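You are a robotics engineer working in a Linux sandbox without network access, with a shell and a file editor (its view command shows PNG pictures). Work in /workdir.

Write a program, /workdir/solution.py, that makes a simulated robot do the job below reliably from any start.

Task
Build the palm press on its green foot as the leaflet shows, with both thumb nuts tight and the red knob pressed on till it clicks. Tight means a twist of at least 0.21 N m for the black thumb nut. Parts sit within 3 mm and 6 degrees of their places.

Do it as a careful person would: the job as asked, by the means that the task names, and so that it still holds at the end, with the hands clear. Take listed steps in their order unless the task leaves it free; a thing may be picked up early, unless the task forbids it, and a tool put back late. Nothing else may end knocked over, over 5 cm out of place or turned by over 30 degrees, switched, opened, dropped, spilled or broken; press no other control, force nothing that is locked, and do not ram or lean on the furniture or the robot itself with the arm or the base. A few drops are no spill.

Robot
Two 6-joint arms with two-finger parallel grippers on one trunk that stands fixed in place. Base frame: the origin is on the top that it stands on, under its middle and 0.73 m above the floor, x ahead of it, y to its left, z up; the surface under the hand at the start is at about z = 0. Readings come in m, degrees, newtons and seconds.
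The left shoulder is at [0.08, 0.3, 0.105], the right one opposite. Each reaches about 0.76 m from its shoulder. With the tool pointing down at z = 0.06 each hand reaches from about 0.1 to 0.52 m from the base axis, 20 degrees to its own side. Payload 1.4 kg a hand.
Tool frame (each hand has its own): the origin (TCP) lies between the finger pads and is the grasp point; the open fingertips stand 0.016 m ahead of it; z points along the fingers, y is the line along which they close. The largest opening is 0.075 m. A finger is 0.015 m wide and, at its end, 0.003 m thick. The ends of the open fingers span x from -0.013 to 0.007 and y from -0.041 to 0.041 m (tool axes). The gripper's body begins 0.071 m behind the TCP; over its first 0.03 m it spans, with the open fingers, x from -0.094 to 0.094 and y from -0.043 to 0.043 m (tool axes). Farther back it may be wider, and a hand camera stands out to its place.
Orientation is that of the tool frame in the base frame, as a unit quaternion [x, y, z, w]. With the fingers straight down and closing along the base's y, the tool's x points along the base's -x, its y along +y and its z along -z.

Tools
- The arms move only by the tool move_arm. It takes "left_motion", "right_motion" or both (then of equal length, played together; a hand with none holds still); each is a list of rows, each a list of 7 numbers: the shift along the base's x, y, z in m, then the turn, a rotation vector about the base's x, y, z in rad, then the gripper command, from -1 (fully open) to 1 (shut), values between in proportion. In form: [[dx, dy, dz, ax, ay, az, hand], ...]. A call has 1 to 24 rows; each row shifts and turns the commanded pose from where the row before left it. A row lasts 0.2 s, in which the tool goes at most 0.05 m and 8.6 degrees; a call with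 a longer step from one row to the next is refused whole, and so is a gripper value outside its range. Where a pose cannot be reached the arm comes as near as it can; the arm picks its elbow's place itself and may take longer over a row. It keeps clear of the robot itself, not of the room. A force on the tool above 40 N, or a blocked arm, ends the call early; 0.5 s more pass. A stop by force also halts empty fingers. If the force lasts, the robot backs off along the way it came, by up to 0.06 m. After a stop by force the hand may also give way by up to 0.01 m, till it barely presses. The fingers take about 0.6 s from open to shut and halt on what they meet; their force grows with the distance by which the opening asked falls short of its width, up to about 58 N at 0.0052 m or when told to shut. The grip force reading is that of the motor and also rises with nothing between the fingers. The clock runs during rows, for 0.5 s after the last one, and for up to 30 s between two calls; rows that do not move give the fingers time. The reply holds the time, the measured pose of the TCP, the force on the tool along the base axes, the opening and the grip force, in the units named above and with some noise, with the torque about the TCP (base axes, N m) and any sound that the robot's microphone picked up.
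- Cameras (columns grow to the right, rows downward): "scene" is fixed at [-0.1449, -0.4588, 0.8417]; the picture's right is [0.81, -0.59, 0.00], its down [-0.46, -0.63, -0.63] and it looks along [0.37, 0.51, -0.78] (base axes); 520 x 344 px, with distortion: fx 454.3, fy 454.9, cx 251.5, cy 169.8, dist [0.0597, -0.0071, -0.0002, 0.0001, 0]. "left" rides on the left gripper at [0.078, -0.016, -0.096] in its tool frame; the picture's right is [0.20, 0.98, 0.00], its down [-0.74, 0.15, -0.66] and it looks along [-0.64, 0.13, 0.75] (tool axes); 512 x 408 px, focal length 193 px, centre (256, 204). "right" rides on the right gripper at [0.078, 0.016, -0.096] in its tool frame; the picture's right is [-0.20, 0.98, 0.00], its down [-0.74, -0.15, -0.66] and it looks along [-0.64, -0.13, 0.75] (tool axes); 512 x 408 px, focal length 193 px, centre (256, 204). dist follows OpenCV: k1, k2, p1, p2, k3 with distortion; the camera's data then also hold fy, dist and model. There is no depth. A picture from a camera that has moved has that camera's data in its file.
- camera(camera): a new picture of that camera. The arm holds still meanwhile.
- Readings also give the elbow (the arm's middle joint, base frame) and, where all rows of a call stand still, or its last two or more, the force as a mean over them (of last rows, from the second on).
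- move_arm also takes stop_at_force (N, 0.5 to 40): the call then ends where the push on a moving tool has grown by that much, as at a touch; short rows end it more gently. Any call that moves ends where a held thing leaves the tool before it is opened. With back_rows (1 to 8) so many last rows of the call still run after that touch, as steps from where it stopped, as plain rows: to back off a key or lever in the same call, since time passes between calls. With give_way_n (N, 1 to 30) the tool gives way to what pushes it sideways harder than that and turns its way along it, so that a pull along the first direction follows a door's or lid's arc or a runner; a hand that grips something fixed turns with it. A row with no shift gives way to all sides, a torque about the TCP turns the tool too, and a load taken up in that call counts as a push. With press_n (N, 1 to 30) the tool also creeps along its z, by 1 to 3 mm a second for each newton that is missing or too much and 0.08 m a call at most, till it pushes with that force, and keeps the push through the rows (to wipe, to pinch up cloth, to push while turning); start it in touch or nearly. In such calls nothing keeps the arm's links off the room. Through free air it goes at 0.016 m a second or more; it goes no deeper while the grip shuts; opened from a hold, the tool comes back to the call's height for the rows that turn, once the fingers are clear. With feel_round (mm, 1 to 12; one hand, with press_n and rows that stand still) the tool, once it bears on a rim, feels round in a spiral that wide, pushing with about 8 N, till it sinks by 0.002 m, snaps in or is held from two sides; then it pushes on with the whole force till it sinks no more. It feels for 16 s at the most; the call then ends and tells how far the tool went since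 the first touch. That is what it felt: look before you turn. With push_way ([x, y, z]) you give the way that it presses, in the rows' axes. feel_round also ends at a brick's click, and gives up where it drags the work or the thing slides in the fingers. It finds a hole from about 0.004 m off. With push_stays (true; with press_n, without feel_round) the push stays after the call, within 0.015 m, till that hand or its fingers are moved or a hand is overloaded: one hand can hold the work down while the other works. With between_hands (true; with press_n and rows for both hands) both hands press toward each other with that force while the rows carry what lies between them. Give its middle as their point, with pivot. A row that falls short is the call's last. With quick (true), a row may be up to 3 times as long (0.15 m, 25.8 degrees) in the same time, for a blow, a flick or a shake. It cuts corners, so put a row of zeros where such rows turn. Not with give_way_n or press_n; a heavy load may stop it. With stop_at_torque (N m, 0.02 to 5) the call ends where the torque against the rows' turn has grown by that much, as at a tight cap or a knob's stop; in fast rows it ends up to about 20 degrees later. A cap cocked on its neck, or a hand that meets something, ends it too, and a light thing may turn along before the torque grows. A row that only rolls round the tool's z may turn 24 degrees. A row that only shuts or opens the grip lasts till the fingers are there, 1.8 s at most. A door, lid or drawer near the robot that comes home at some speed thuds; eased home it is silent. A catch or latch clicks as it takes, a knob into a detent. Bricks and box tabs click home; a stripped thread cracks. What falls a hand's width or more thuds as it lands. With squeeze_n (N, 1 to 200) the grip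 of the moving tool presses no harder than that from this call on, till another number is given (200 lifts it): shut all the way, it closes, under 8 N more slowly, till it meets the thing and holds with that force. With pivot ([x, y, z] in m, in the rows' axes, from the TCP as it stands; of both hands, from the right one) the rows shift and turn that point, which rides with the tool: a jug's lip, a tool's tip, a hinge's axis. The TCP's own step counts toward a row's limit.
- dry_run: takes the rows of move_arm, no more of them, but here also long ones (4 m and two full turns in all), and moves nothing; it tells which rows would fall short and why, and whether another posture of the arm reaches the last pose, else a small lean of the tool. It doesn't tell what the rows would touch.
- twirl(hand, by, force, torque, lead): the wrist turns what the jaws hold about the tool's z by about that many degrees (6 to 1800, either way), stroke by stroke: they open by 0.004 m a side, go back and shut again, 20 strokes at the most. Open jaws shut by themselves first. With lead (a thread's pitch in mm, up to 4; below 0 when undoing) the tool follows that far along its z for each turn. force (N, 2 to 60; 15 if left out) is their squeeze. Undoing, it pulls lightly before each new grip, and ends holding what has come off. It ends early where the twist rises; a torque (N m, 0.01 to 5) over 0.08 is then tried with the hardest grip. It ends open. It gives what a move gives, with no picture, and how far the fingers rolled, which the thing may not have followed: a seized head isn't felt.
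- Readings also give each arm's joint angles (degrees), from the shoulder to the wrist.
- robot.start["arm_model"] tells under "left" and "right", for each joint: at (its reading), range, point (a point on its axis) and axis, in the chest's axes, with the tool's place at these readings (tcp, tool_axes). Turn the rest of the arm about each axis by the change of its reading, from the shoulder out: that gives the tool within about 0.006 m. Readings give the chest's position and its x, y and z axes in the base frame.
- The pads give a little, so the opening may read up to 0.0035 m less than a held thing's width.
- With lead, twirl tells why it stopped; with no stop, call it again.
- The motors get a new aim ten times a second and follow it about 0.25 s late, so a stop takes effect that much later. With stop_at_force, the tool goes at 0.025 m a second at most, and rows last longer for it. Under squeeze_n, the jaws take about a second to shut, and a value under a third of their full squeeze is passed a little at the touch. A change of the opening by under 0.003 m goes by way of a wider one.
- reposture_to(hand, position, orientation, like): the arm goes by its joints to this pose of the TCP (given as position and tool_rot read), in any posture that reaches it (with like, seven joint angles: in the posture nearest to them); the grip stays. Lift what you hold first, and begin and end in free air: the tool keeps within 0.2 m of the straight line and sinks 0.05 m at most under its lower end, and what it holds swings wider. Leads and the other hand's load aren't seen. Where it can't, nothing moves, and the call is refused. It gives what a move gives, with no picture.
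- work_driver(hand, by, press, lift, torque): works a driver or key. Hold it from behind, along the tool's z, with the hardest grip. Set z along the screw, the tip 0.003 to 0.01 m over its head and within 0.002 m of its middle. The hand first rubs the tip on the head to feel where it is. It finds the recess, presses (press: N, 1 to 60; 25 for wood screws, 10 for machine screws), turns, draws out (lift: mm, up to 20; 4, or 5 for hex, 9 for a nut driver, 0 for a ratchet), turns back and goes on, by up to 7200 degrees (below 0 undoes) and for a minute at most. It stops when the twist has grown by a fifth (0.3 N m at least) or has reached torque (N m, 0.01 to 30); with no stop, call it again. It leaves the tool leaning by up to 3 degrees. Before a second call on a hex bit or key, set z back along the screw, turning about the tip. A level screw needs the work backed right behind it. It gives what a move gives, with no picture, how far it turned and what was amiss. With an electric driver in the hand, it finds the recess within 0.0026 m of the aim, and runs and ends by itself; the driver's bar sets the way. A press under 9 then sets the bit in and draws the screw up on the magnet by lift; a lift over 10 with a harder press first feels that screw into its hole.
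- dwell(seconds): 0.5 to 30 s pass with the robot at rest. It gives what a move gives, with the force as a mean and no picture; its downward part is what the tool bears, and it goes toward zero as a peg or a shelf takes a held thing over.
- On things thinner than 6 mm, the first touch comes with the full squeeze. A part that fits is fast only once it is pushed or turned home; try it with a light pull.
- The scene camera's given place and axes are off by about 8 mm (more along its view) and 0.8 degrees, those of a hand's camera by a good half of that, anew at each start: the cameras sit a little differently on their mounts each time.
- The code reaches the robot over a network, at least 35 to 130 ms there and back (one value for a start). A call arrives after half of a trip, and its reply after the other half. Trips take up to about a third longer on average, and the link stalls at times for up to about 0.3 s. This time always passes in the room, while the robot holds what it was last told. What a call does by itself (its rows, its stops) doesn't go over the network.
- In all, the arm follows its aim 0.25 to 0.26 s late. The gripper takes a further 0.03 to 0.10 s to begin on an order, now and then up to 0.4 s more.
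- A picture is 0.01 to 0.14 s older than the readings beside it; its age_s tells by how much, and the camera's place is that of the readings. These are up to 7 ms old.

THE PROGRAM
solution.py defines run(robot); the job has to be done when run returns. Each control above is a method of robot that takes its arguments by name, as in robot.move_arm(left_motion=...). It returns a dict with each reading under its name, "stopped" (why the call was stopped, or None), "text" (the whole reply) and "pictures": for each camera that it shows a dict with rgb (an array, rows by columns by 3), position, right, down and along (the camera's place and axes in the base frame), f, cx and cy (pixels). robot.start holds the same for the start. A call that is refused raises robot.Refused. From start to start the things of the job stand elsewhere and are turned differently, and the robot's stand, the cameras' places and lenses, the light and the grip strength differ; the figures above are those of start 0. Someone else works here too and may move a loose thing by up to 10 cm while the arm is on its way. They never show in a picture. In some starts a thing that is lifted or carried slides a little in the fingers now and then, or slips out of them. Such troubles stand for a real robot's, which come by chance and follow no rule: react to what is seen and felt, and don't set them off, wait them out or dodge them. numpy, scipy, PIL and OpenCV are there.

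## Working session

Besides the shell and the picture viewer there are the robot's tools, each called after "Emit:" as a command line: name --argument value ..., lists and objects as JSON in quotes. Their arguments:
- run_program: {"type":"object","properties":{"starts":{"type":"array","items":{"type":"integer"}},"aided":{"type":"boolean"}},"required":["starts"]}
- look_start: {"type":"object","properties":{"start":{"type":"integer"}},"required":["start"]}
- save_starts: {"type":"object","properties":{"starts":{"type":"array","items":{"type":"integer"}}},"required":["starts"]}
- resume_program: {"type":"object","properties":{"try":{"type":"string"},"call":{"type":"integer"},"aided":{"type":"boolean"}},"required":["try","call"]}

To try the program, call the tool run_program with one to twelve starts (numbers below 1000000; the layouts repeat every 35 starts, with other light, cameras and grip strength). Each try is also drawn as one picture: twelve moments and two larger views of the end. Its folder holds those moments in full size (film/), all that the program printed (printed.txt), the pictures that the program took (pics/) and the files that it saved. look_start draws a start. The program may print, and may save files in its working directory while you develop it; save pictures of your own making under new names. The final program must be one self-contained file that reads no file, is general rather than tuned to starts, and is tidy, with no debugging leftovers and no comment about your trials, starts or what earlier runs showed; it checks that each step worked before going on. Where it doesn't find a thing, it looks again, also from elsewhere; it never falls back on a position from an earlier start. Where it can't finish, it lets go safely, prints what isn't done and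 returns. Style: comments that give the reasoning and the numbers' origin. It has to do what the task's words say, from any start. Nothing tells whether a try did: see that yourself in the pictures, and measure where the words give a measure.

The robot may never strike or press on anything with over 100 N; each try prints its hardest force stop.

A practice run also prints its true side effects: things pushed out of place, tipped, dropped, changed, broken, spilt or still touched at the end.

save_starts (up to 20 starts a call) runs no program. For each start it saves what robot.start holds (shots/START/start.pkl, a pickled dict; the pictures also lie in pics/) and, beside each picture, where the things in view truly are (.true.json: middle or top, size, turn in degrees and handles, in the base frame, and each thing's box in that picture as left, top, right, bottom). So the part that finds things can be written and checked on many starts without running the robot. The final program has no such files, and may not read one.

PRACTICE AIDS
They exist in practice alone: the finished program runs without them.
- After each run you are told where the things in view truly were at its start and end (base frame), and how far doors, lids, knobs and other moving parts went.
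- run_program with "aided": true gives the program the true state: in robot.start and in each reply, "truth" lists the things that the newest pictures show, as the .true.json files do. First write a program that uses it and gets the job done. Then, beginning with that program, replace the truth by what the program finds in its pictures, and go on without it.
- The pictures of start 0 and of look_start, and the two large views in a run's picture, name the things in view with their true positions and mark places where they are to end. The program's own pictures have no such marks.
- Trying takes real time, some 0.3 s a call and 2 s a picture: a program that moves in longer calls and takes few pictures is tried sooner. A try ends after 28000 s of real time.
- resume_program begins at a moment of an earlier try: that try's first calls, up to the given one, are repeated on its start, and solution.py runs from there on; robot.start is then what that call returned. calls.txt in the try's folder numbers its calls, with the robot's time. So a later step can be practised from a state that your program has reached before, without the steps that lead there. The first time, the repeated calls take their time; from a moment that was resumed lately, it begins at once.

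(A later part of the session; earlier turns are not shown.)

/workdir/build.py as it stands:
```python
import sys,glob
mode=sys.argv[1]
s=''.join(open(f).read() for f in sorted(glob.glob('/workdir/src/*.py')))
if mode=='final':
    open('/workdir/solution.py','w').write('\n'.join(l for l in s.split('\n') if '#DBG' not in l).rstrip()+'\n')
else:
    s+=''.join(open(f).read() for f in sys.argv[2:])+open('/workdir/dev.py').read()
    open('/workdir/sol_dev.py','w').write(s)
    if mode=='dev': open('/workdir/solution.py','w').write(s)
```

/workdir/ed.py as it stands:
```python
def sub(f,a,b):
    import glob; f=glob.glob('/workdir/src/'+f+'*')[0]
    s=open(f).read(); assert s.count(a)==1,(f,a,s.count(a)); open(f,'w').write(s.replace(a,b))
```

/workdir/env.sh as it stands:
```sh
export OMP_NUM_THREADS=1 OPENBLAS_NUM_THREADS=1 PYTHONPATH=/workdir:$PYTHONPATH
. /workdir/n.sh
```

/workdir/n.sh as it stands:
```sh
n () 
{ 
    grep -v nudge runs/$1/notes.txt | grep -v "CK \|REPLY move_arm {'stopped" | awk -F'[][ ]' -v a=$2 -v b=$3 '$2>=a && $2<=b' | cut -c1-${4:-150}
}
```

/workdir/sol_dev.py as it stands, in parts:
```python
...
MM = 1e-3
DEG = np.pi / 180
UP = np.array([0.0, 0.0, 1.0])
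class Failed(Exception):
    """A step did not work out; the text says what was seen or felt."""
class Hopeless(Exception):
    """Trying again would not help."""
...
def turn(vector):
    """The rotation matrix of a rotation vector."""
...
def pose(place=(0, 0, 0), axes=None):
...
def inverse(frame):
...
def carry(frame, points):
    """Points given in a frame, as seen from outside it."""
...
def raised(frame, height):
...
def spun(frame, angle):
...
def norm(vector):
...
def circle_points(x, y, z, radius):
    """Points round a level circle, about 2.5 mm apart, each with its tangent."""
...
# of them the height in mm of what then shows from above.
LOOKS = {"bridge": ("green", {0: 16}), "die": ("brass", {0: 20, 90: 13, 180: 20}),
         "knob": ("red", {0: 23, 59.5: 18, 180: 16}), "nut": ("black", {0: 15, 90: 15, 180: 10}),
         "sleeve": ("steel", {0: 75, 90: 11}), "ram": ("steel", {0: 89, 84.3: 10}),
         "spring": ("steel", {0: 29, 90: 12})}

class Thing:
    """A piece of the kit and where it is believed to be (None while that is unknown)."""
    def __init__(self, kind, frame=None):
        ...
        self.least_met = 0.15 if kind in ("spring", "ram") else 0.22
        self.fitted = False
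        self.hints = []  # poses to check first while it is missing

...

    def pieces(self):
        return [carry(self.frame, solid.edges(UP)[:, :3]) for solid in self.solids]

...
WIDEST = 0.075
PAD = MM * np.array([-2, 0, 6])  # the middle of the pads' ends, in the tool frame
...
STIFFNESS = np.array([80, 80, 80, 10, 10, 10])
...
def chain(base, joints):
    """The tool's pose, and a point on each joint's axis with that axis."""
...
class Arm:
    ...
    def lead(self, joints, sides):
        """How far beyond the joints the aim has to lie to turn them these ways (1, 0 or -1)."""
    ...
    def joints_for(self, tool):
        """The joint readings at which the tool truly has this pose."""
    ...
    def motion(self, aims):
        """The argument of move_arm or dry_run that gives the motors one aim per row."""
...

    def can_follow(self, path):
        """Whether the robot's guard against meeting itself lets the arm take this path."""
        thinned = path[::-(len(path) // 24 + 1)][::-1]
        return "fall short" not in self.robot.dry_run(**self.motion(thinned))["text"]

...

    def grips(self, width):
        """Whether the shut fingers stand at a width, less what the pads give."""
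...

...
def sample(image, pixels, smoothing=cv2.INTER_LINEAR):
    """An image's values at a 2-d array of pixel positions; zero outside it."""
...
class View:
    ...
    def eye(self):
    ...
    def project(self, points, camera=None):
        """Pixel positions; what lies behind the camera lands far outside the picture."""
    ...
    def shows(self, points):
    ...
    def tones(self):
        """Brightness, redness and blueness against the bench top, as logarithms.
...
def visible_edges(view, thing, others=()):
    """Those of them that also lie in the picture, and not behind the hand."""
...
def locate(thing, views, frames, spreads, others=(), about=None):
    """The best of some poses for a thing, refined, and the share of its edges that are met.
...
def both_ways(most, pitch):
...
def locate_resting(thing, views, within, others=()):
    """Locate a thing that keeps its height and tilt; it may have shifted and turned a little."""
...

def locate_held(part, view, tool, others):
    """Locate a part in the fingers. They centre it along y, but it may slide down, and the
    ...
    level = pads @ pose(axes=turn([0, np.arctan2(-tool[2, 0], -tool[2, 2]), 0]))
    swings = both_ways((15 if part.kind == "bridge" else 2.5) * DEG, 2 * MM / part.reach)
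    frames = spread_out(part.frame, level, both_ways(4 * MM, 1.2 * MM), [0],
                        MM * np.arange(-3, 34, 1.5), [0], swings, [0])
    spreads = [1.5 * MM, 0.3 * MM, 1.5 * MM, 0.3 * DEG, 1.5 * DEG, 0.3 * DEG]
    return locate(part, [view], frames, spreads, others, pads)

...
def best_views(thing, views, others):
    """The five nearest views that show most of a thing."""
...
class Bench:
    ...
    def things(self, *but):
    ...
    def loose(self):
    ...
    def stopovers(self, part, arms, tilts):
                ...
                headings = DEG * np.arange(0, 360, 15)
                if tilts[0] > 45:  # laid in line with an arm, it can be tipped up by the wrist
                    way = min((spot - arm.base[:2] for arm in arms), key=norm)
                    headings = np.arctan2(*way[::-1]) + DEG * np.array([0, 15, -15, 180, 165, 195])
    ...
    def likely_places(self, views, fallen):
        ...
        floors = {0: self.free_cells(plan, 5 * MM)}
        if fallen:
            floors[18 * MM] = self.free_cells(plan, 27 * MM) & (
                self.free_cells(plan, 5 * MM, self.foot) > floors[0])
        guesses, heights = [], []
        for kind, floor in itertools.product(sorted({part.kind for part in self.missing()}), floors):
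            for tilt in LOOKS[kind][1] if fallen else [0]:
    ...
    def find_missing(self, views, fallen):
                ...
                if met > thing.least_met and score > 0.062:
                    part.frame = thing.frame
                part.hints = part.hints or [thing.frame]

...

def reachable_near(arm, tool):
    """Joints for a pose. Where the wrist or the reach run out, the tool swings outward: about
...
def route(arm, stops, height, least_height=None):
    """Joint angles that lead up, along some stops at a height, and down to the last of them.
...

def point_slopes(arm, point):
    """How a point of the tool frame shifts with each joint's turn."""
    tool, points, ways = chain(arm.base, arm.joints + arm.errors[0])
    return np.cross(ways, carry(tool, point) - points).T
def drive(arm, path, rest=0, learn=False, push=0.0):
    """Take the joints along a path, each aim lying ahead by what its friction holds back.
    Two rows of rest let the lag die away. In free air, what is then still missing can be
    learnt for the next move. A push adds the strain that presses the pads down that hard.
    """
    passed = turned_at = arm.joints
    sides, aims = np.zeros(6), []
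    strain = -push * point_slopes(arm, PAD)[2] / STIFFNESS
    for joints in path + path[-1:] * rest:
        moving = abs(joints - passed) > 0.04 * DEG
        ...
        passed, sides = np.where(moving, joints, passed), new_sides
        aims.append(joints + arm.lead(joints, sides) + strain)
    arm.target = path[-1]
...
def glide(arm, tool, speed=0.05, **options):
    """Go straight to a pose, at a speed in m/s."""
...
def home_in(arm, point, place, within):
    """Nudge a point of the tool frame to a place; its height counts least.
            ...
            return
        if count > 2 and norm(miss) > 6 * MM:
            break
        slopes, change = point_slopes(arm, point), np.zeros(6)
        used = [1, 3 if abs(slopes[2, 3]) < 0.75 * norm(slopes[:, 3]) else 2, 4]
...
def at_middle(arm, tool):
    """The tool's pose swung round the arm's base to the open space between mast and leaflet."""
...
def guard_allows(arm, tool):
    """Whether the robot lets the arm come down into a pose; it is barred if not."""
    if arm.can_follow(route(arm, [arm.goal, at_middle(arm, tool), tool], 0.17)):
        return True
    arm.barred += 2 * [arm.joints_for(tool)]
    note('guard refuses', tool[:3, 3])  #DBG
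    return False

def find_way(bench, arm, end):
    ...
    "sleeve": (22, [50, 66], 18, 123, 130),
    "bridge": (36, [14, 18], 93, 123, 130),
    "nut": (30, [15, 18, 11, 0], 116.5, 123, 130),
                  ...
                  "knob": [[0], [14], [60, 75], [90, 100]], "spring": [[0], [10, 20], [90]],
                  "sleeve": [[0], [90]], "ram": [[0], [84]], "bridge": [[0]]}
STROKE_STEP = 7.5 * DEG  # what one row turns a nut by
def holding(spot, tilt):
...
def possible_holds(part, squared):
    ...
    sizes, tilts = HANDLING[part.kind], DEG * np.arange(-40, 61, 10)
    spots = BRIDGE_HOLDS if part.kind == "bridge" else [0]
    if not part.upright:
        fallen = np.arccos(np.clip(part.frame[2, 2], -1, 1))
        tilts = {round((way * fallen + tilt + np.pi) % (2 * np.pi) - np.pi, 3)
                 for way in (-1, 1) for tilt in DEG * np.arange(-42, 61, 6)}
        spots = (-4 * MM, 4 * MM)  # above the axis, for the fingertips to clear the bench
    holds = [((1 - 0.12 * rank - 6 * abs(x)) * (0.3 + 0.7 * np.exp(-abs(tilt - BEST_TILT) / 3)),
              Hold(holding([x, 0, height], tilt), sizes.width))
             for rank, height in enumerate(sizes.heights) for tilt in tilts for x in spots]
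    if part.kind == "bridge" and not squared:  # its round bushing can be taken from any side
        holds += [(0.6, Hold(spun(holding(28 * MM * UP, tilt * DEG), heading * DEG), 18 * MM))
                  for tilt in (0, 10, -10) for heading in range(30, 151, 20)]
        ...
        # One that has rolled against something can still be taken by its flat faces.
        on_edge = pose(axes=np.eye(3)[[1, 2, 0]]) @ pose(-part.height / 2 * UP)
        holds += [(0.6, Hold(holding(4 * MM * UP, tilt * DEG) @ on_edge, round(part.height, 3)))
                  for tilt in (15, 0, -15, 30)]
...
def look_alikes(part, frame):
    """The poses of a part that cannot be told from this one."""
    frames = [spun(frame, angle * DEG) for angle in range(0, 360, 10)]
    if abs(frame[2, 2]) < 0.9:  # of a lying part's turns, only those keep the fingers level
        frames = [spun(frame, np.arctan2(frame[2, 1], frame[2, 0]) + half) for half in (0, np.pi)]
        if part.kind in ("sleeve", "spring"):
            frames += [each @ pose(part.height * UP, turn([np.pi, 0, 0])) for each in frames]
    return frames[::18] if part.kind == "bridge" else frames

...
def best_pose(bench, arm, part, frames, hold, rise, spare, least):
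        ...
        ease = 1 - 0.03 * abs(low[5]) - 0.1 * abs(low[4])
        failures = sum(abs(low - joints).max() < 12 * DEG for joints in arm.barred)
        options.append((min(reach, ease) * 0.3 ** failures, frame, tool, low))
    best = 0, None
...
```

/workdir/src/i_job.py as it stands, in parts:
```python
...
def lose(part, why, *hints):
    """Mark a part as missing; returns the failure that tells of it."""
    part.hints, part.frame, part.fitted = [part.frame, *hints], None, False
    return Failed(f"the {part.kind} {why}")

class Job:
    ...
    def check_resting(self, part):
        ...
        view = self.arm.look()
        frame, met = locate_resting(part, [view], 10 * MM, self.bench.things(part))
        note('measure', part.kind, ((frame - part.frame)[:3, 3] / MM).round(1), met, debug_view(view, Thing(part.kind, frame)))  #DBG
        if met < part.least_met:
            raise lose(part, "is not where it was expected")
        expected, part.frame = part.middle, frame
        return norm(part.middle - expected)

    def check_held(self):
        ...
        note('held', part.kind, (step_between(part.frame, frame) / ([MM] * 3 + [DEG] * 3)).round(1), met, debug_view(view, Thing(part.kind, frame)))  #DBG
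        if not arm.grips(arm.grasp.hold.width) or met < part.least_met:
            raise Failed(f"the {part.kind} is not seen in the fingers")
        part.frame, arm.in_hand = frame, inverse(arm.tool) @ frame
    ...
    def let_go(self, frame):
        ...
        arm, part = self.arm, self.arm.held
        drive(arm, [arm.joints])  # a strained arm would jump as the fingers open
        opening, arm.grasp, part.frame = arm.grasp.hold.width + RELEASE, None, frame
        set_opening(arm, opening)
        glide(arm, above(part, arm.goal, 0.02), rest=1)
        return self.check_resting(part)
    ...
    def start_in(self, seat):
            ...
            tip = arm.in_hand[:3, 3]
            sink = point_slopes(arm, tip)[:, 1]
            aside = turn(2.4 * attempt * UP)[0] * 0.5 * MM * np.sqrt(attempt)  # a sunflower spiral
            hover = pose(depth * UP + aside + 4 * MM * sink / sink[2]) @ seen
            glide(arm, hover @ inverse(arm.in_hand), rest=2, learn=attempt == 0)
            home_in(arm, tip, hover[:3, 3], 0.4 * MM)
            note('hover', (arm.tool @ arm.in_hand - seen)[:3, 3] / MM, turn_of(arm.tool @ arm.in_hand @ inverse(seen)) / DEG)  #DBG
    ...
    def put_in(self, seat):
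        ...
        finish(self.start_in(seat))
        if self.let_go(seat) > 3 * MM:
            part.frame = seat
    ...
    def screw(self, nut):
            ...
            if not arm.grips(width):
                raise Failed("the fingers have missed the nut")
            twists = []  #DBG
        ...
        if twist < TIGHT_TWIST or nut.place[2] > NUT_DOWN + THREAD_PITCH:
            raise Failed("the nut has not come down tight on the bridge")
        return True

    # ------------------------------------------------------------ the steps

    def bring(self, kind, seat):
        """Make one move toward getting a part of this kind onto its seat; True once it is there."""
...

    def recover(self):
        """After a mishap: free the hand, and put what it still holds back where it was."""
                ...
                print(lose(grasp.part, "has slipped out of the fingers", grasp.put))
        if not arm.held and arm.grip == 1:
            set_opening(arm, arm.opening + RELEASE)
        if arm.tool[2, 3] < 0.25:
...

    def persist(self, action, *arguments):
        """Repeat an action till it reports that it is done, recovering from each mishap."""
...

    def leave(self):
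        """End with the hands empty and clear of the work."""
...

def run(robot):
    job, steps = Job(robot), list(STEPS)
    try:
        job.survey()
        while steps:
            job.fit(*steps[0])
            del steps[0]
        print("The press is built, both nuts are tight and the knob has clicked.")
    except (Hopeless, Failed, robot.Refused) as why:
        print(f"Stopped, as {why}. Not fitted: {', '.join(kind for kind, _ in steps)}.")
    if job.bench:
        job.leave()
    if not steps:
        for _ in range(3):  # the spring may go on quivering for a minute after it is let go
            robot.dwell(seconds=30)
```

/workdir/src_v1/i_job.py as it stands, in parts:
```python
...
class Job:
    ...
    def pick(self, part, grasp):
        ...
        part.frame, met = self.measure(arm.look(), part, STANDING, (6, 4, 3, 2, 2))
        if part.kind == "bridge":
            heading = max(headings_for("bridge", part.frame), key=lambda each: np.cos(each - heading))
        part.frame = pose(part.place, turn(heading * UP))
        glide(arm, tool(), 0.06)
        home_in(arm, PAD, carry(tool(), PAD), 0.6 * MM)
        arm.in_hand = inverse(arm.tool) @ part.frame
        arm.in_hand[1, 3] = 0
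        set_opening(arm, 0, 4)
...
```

```bash
cd /workdir && . ./env.sh && cp -r src src_v5 && python3 - <<'E'
from ed import sub
# ---- vision
sub('d_','''    swings = both_ways((15 if part.kind == "bridge" else 2.5) * DEG, 2 * MM / part.reach)
''','''    swings = both_ways(25 * DEG, 2 * MM / part.reach) if part.kind == "bridge" else [0]
''')
sub('d_','''0.3 * DEG, 1.5 * DEG, 0.3 * DEG]
    return locate(part''','''0.3 * DEG, DEG, 0.3 * DEG]
    return locate(part''')
sub('d_','''def locate_held(''','''def cup_votes(die, views):
    """How many more views show the die's cup where it is thought to be than at its other end.

    In the cup the brightness varies by over a tenth, on the flat end by a fiftieth.
    """
    votes = 0
    for view, (height, way) in itertools.product(views, ((die.height, 1), (0, -1))):
        face = carry(die.frame, np.vstack([circle_points(0, 0, height, radius * MM)[:, :3]
                                           for radius in (3, 6, 9)]))
        sight = view.eye - face.mean(0)
        if way * die.frame[:3, 2] @ sight > 0.4 * norm(sight) and view.shows(face).all():
            votes += way * np.sign(sample(view.tones()[0], view.project(face)[None]).std() - 0.07)
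    return votes


def locate_tumbled(thing, views, within, others):
    """Like locate_resting, but a part with much the same outline both ways may be upside down."""
    def evidence(frame, met):
        moved = Thing(thing.kind, frame)
        if thing.kind == "die":
            return 10 * cup_votes(moved, views)
        return (met - 0.2) * sum(len(visible_edges(view, moved, others)[0]) for view in views)

    found = locate_resting(thing, views, within, others)
    if thing.kind in ("die", "nut", "bridge"):
        other = locate_resting(Thing(thing.kind, thing.upended(thing.frame)), views, within, others)
        if evidence(*other) > evidence(*found) + 5:  # edge points beyond what chance meets
            return other
    return found


def locate_held(''')
sub('b_','''    def pieces(self):''','''    def upended(self, frame):
        return frame @ pose(self.height * UP, turn([np.pi, 0, 0]))

    def pieces(self):''')
sub('b_','''        self.fitted = False
''','''        self.fitted = self.tumbled = False
        self.step_done = None
''')
sub('b_','''LOOKS = {"bridge": ("green", {0: 16}), "die": ("brass", {0: 20, 90: 13, 180: 20}),
         "knob": ("red", {0: 23, 59.5: 18, 180: 16}), "nut": ("black", {0: 15, 90: 15, 180: 10}),
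         "sleeve": ("steel", {0: 75, 90: 11}), "ram": ("steel", {0: 89, 84.3: 10}),
         "spring": ("steel", {0: 29, 90: 12})}''','''LOOKS = {"bridge": ("green", {0: 16, 90: 36, 180: 24}),
         "die": ("brass", {0: 20, 90: 13, 180: 20}),
         "knob": ("red", {0: 23, 59.5: 18, 180: 16}),
         "nut": ("black", {0: 15, 90: 15, 180: 10}),
         "sleeve": ("steel", {0: 75, 90: 11}),
         "ram": ("steel", {0: 89, 84.3: 10}),
         "spring": ("steel", {0: 29, 90: 12})}''')
sub('f_','''                    part.frame = thing.frame
''','''                    if fallen:
                        thing.frame, _ = locate_tumbled(thing, best_views(thing, views, known),
                                                        7 * MM, known)
                    part.frame, part.tumbled = thing.frame, fallen
''')
# ---- arm
sub('c_','''    def grips(self, width):''','''    def failures_at(self, joints):
        return sum(abs(joints - barred).max() < 12 * DEG for barred in self.barred)

    def grips(self, width):''')
# ---- motion
sub('g_','''def point_slopes(arm, point):
    """How a point of the tool frame shifts with each joint's turn."""
    tool, points, ways = chain(arm.base, arm.joints + arm.errors[0])''','''def point_slopes(arm, joints, point):
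    """How a point of the tool frame shifts with each joint's turn."""
    tool, points, ways = chain(arm.base, joints + arm.errors[0])''')
sub('g_','''    learnt for the next move. A push adds the strain that presses the pads down that hard.
    """
    passed = turned_at = arm.joints
    sides, aims = np.zeros(6), []
    strain = -push * point_slopes(arm, PAD)[2] / STIFFNESS
''','''    learnt for the next move. A further strain bears the load, and presses down by a push.
    """
    passed = turned_at = arm.joints
    sides, aims = np.zeros(6), []
    upward = (WEIGHTS[arm.held.kind] if arm.held else 0) - push
''')
sub('g_','''        aims.append(joints + arm.lead(joints, sides) + strain)''','''        strain = upward * point_slopes(arm, joints, PAD)[2] / STIFFNESS
        aims.append(joints + arm.lead(joints, sides) + strain)''')
sub('g_','''def reachable_near(arm, tool):''','''# The parts' weights, from the force reading with and without them.
WEIGHTS = {"die": 0.75, "sleeve": 0.5, "bridge": 1.1, "nut": 0.1, "spring": 0.05, "ram": 1.2,
           "knob": 0.2}


def reachable_near(arm, tool):''')
sub('g_','''        if count > 2 and norm(miss) > 6 * MM:
            break
        slopes, change = point_slopes(arm, point), np.zeros(6)''','''        if miss[2] < -7 * MM or count > 2 and norm(miss) > 6 * MM:
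            break  # friction explains no such miss; the hand rests on something
        slopes, change = point_slopes(arm, arm.joints, point), np.zeros(6)''')
sub('g_','''    """Whether the robot lets the arm come down into a pose; it is barred if not."""
    if arm.can_follow(route(arm, [arm.goal, at_middle(arm, tool), tool], 0.17)):
        return True
    arm.barred += 2 * [arm.joints_for(tool)]
    note('guard refuses', tool[:3, 3])  #DBG
    return False''','''    """Whether the robot lets the arm come down into a pose, with some play for homing in.

    If not, the pose is barred. Should it still be the best there is, less play has to do.
    """
    joints = arm.joints_for(tool)
    play = 12 * MM / (1 + arm.failures_at(joints))
    around = [reachable_near(arm, pose(play * (turn(angle * UP)[0] - 0.4 * UP)) @ tool)
              for angle in DEG * np.arange(0, 360, 60)]
    if arm.can_follow(route(arm, [arm.goal, at_middle(arm, tool), tool], 0.17), around):
        return True
    arm.barred += 2 * [joints]
    note('guard refuses', tool[:3, 3], play / MM)  #DBG
    return False''')
sub('c_','''    def can_follow(self, path):
        """Whether the robot's guard against meeting itself lets the arm take this path."""
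        thinned = path[::-(len(path) // 24 + 1)][::-1]
        return "fall short" not in self.robot.dry_run(**self.motion(thinned))["text"]''','''    def can_follow(self, path, then=()):
        """Whether the robot's guard against meeting itself lets the arm take this path."""
        thinned = path[::-(len(path) // (24 - len(then)) + 1)][::-1]
        return "fall short" not in self.robot.dry_run(**self.motion([*thinned, *then]))["text"]''')
# ---- grasp
sub('h_','''    "bridge": (36, [14, 18], 93''','''    "bridge": (36, [13.5, 16], 93''')
sub('h_','''"bridge": [[0]]}''','''"bridge": [[0], [90]]}''')
sub('h_','''holding(28 * MM * UP''','''holding(26.5 * MM * UP''')
sub('h_','''    spots = BRIDGE_HOLDS if part.kind == "bridge" else [0]
    if not part.upright:
''','''    spots = BRIDGE_HOLDS if part.kind == "bridge" else [0]
    by_faces = Hold(pose(axes=np.eye(3)[[1, 2, 0]]) @ pose(-part.height / 2 * UP),
                    round(part.height, 3))
    if part.kind == "bridge" and not part.upright:  # it is righted by way of standing on an end
        return [(1, Hold(holding(0 * UP, tilt * DEG) @ middle, width))
                for middle, width in (Hold(pose(-8 * MM * UP), sizes.width), by_faces)
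                for tilt in range(5, 360, 10) if 30 < tilt % 90 < 60]
    if not part.upright:
''')
sub('h_','''        on_edge = pose(axes=np.eye(3)[[1, 2, 0]]) @ pose(-part.height / 2 * UP)
        holds += [(0.6, Hold(holding(4 * MM * UP, tilt * DEG) @ on_edge, round(part.height, 3)))''','''        holds += [(0.6, Hold(holding(4 * MM * UP, tilt * DEG) @ by_faces.in_hand, by_faces.width))''')
sub('h_','''    frames = [spun(frame, angle * DEG) for angle in range(0, 360, 10)]
    if abs(frame[2, 2]) < 0.9:  # of a lying part's turns, only those keep the fingers level
        frames = [spun(frame, np.arctan2(frame[2, 1], frame[2, 0]) + half) for half in (0, np.pi)]
        if part.kind in ("sleeve", "spring"):
            frames += [each @ pose(part.height * UP, turn([np.pi, 0, 0])) for each in frames]
    return frames[::18] if part.kind == "bridge" else frames''','''    if part.kind == "bridge":
        return [frame, spun(frame, np.pi)]
    if abs(frame[2, 2]) > 0.9:
        return [spun(frame, angle * DEG) for angle in range(0, 360, 10)]
    # Of a lying part's turns, only two keep the fingers level.
    frames = [spun(frame, np.arctan2(frame[2, 1], frame[2, 0]) + half) for half in (0, np.pi)]
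    return frames + [part.upended(each) for each in frames if part.kind in ("sleeve", "spring")]''')
sub('h_','''        failures = sum(abs(low - joints).max() < 12 * DEG for joints in arm.barred)
        options.append((min(reach, ease) * 0.3 ** failures, frame, tool, low))''','''        failures = arm.failures_at(low)
        options.append((min(reach, ease) * 0.3 ** failures * (failures < 7), frame, tool, low))''')
sub('f_','''                if tilts[0] > 45:  # laid in line with an arm, it can be tipped up by the wrist
''','''                # Laid in line with an arm, a round part can be tipped up by the wrist.
                if tilts[0] > 45 and part.kind != "bridge":
''')
# ---- job
sub('i_','''    part.hints, part.frame, part.fitted = [part.frame, *hints], None, False
''','''    part.hints, part.fitted = [part.frame, *hints], False
    part.frame = part.step_done = None
''')
sub('i_','''        frame, met = locate_resting(part, [view], 10 * MM, self.bench.things(part))
''','''        find = locate_tumbled if part.tumbled else locate_resting
        frame, met = find(part, [view], 10 * MM, self.bench.things(part))
''')
sub('i_','''        expected, part.frame = part.middle, frame
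        return norm(part.middle - expected)
''','''        expected, part.frame = Thing(part.kind, part.frame), frame
        if expected.frame[:3, 2] @ frame[:3, 2] < 0:
            raise Failed(f"the {part.kind} lies the other way up")
        return norm(part.middle - expected.middle)
''')
sub('i_','''        if not arm.grips(arm.grasp.hold.width) or met < part.least_met:
''','''        # The fingers' width vouches for the part, so fewer of its edges need to be met.
        if not arm.grips(arm.grasp.hold.width) or met < 0.7 * part.least_met:
''')
sub('i_','''        drive(arm, [arm.joints])  # a strained arm would jump as the fingers open
        opening, arm.grasp, part.frame = arm.grasp.hold.width + RELEASE, None, frame
''','''        opening, arm.grasp, part.frame = arm.grasp.hold.width + RELEASE, None, frame
        drive(arm, [arm.joints])  # a strained arm would jump as the fingers open
''')
sub('i_','''            sink = point_slopes(arm, tip)[:, 1]
''','''            if attempt % 3 == 0 and part.kind == "ram":  # it has to pass through the spring first
                home_in(arm, tip, seen[:3, 3] + rise * UP, MM)
            sink = point_slopes(arm, arm.joints, tip)[:, 1]
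''')
sub('i_','''            glide(arm, hover @ inverse(arm.in_hand), rest=2, learn=attempt == 0)
''','''            glide(arm, hover @ inverse(arm.in_hand), 0.03, rest=2, learn=attempt == 0)
''')
sub('i_','''        if self.let_go(seat) > 3 * MM:''','''        if self.let_go(seat) > 4.5 * MM:''')
sub('i_','''                raise Failed("the fingers have missed the nut")''','''                raise lose(nut, "was missed by the fingers")''')
sub('i_','''            raise Failed("the nut has not come down tight on the bridge")
        return True
''','''            raise Failed("the nut has not come down tight on the bridge")
''')
s=open('src/i_job.py').read()
a=s.index('    def bring(self'); b=s.index('    def recover(self')
s=s[:a]+'''    def plan(self, kind, seat):
        """The next grasp, and whether it leads right onto the seat. Before the press has grown,
        parts that it would shut in are moved away.
        """
        bench = self.bench
        for part in bench.loose():
            if (part.kind in RECEIVERS and kind not in RECEIVERS
                    and norm(part.place - bench.foot.place) < 0.15
                    and press_would_hide(bench, self.arms, part)):
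                grasp = grasp_for_stopover(bench, self.arms, part)
                if grasp.merit:
                    return grasp, False
        parts = [part for part in bench.loose() if part.kind == kind]
        return next_grasp(bench, self.arms, parts, seat)

    def bring(self, kind, seat):
        """Make one move toward getting a part of this kind onto its seat."""
        while True:
            grasp, direct = self.plan(kind, seat)
            note('grasp', grasp.part.kind, grasp.merit, grasp.arm.name, carry(inverse(grasp.hold.in_hand), PAD) / MM, np.arctan2(grasp.hold.in_hand[0, 2], -grasp.hold.in_hand[2, 2]) / DEG, direct or grasp.put[:3, 3])  #DBG
            self.use(grasp.arm)
            if all(guard_allows(grasp.arm, frame @ inverse(grasp.hold.in_hand))
                   for frame in (grasp.lift, grasp.put)):
                break
        self.pick(grasp)
        (self.put_in if direct else self.set_down)(grasp.put)

    def advance(self, kind, along):
        """Take one of the leaflet's steps a move further, or finish it."""
        seat = self.bench.foot.frame @ pose([along, 0, HANDLING[kind].home])
        for part in self.bench.parts:
            off = part.place - seat[:3, 3]  # a nut may be partly run down already
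            if part.kind == kind and part.upright and norm(off[:2]) < 5 * MM and (
                    -9 * MM < off[2] < 3.5 * MM):
                part.frame, part.fitted = raised(seat, off[2] * (off[2] < -MM)), True
                if kind == "nut":
                    checkpoint(self, 'screw', along)  #DBG
                    self.screw(part)
                part.step_done = kind, along
                for arm in self.arms:
                    arm.barred.clear()
                checkpoint(self, 'done', kind, along)  #DBG
                return
        self.bring(kind, seat)

'''+s[b:]
a=s.index('    def persist(self'); b=s.index('    def leave(self')
s=s[:a]+'''    def steps_left(self):
        done = [part.step_done for part in self.bench.parts] if self.bench else []
        return [each for each in STEPS if each not in done]

    def build(self):
        """Always work on the first step that is not done, recovering from each mishap."""
        troubled, tries = False, collections.Counter()
        checkpoint(self, 'surveyed')  #DBG
        while self.steps_left():
            first = self.steps_left()[0]
            tries[first] += 1
            if tries[first] > 20:
                raise Hopeless("too many tries have failed")
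            try:
                if troubled:
                    self.recover()
                    troubled = False
                self.search()
                self.advance(*self.steps_left()[0])
            except (Failed, self.arm.robot.Refused) as mishap:
                troubled = True
                print(mishap)
                note('TROUBLE', mishap)  #DBG

'''+s[b:]
a=s.index('def run(robot)')
s=s[:a]+'''def run(robot):
    job = Job(robot)
    try:
        job.survey()
        job.build()
        print("The press is built, both nuts are tight and the knob has clicked.")
    except (Hopeless, Failed, robot.Refused) as why:
        print(f"Stopped, as {why}. Not fitted: {', '.join(kind for kind, _ in job.steps_left())}.")
    if job.bench:
        job.leave()
    if not job.steps_left():
        for _ in range(3):  # the spring may go on quivering for a minute after it is let go
            robot.dwell(seconds=30)

'''
open('src/i_job.py','w').write(s)
sub('i_','''        if not arm.held and arm.grip == 1:
''','''        spring = next(part for part in self.bench.parts if part.kind == "spring")
        if spring.fitted and ("ram", 0) in self.steps_left() and (
                norm(arm.tool[:2, 3] - spring.place[:2]) < 0.1):
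            print(lose(spring, "stands loose and may have been knocked"))
        if not arm.held and arm.grip == 1:
''')
E
python3 build.py x && cat t17.py | cut -c1-200 && (time python3 t17.py $(seq 0 17) > tmp/o1.txt 2>&1 & time python3 t17.py $(seq 18 34) > tmp/o2.txt 2>&1; wait; cat tmp/o1.txt tmp/o2.txt | cut -c1-170)
```

```text
from off import *
N=[]; sol_dev.note=lambda *a:N.append(a)
for s in map(int,sys.argv[1:]):
    arms,views,foot,truth=pickle.load(open('tmp/S%d.pkl'%s,'rb')); foot=Thing('foot',foot.frame); T=to_room(foot,truth)
    b=Bench(views,foot); b.find_missing(views,False); out=[]
    for p in b.parts:
        f=p.frame if p.frame is not None else p.hints[0] if p.hints else pose()
        e=min([norm(carry(T,t['centre'])[:2]-f[:2,3]) for t in truth if KIND.get(t['name'])==p.kind]+[1])
        if e>.003 or p.frame is None: out.append('%s %s %.0f'%(p.kind,'hint' if p.frame is None else 'ERR',e/MM))
    if out or abs(b.wall-foot.place[1]+.61)>.008: print(s,out,'wall %.3f'%(b.wall-foot.place[1]))
    for p in b.missing(): p.frame=pose([*carry(T,[t for t in truth if KIND.get(t['name'])==p.kind][0]['centre'])[:2],0])
    for a in arms: a.barred=[]; a.__dict__.pop('held',0); a.grasp=None
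    pickle.dump((arms,b),open('tmp/B%d.pkl'%s,'wb'))
0 ['spring ERR 3'] wall -0.608
14 ['spring hint 1'] wall -0.609
23 ['spring hint 380'] wall -0.605
30 ['ram hint 0'] wall -0.611
31 ['spring hint 2'] wall -0.614
real	4m19.046s
user	4m12.632s
sys	0m1.164s

real	4m30.732s
user	4m24.521s
sys	0m1.258s
```

```bash
cd /workdir && . ./env.sh && python3 - <<'E'
from ed import sub
sub('i_','''        if spring.fitted and ("ram", 0) in self.steps_left() and (
                norm(arm.tool[:2, 3] - spring.place[:2]) < 0.1):''','''        if (grasp and spring.fitted and ("ram", 0) in self.steps_left()
                and norm(arm.tool[:2, 3] - spring.place[:2]) < 0.1):''')
E
python3 build.py x; (python3 t6.py $(seq 0 17) > tmp/o1.txt 2>&1 & python3 t6.py $(seq 18 34) > tmp/o2.txt 2>&1; wait; cat tmp/o1.txt tmp/o2.txt | cut -c1-200); cat e9.py
```

```text
0 15s br 53r13/10|sp 54l29/-30
1 19s sp 59r29/50
2 6s 
3 7s br 50r16/20
4 8s 
5 21s EARLY nu 91[ 305. -245.]|nu 41l18/-40
6 8s di 25l23/-10
7 7s 
8 8s 
9 12s di 45r23/-20|br 59l26/0>[330. 235.]
10 16s di 79>[205. -90.]
11 7s 
12 12s di 32r23/-20|br 61>[ 275. -360.]
13 16s sp 58l29/-20
14 15s di 30l23/-30
15 11s 
16 18s nu 40l15/-10
17 13s 
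18 14s di 53l23/-20
19 12s 
20 22s EARLY nu 58l18/30[ 235. -165.]|di 21l23/-30
21 22s EARLY nu 48r18/0[140. -45.]|sp 46r29/-10
22 21s EARLY nu 76[105. 100.]|di 80>[ 175. -110.]
23 17s sl 97>[115. -75.]|br 29r13/10|ra 50r86/30
24 6s 
25 18s di 98>[ 165. -105.]|sl 49r66/40|nu 39l18/-40
26 7s 
27 17s di 37r23/-30|br 56l13/10
28 10s 
29 14s EARLY nu 83[310. 150.]
30 5s 
31 13s di 97>[135. -70.]
32 18s nu 50l18/-20
33 14s di 96>[120.  85.]
34 16s 


def sample_spring(robot, what):
    out = []
    for i in range(3):
        r = robot.camera(camera="scene")
        out += [round(1e4 * [x for x in t.values() if isinstance(x, float)][0]) for t in r['truth'] if t['name'] == 'return spring coils']
        robot.dwell(seconds=0.5 + 0.013 * i)
    note('SPRING', what, out, [(t['centre'], t['yaw']) for t in r['truth'] if t['name'] in ('return spring', 'red palm knob')])
    return out


def run(robot):
    job, what = restore(robot, 'runs/021_start6/ck630.pkl')
    seat = what[2]
    arm = job.arm
    for a in job.arms: a.take_reading(robot.start)
    knob, in_hand = arm.held, arm.in_hand
    knob.frame, arm.grasp = seat, None
    arm.grip = -0.4
    arm.restate_aim(arm.mirrored(PARKED))
    sample_spring(robot, 'start')
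    tool = seat @ inverse(in_hand)
    set_opening(arm, 0.056)
    travel(job.bench, arm, above(knob, tool, 0.02), rest=2)
    episodes = 0
    for k in range(14):
        dx, dy = [(2, 1), (1, 0), (2, 2), (0, 0), (1, -1)][k % 5]
        glide(arm, raised(tool, -MM), rest=2)
        home_in(arm, PAD, carry(raised(tool, -MM), PAD), 0.7 * MM)
        set_opening(arm, 0, 4)
        glide(arm, pose([dx * MM, dy * MM, -3 * MM]) @ tool, 0.02, rest=1)
        drive(arm, [arm.joints])
        set_opening(arm, 0.056)
        glide(arm, above(knob, arm.goal, 0.05), 0.1)
        for wait in range(10):
            if set(sample_spring(robot, (k, wait))) == {12}: break
            robot.dwell(seconds=12)
        episodes += wait > 0
        if episodes == 4: break
```

```bash
cd /workdir && . ./env.sh && cat > e10.py <<'E'

# practice: let parts fall once, early in a carry; skip the screwing
_travel, _dropped, _rng = travel, [], [None]
def travel(bench, arm, end, **options):
    if _rng[0] is None: _rng[0] = np.random.default_rng(int(abs(arm.errors.sum()) * 1e9))
    if arm.held and arm.held not in _dropped:
        _dropped.append(arm.held)
        way = find_way(bench, arm, end)
        if way and _rng[0].random() < {'die': .6, 'sleeve': .4, 'bridge': .6, 'nut': .5}.get(arm.held.kind, .9):
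            k = min(_rng[0].integers(1, 10), len(way) - 1)
            drive(arm, way[:k + 1])
            arm.grip = 1 - 2 * (arm.grasp.hold.width + 4 * MM) / WIDEST
            note('FORCED DROP', arm.held.kind, (arm.tool @ arm.in_hand)[:3, 3])
            drive(arm, (way[k:] + way[-1:] * 3)[:3])
            arm.grip = 1.0
            raise Failed('forced drop')
    _travel(bench, arm, end, **options)
Job.screw = lambda self, nut: None
_build = Job.build
def _keep_building(self):
    while True:
        try: return _build(self)
        except Hopeless as why:
            note('HOPELESS', why); print('HOPELESS', why); checkpoint(self, 'hopeless')
            first = self.steps_left()[0]
            if first[0] not in ('die', 'nut'): raise
            STEPS.remove(first)
            self.bench.parts = [p for p in self.bench.parts if p.frame is not None]
Job.build = _keep_building
print = lambda *a: note('PRINT', *a)
E
python3 build.py dev e10.py && python3 -c "import solution"
```

```text
(no output)
```

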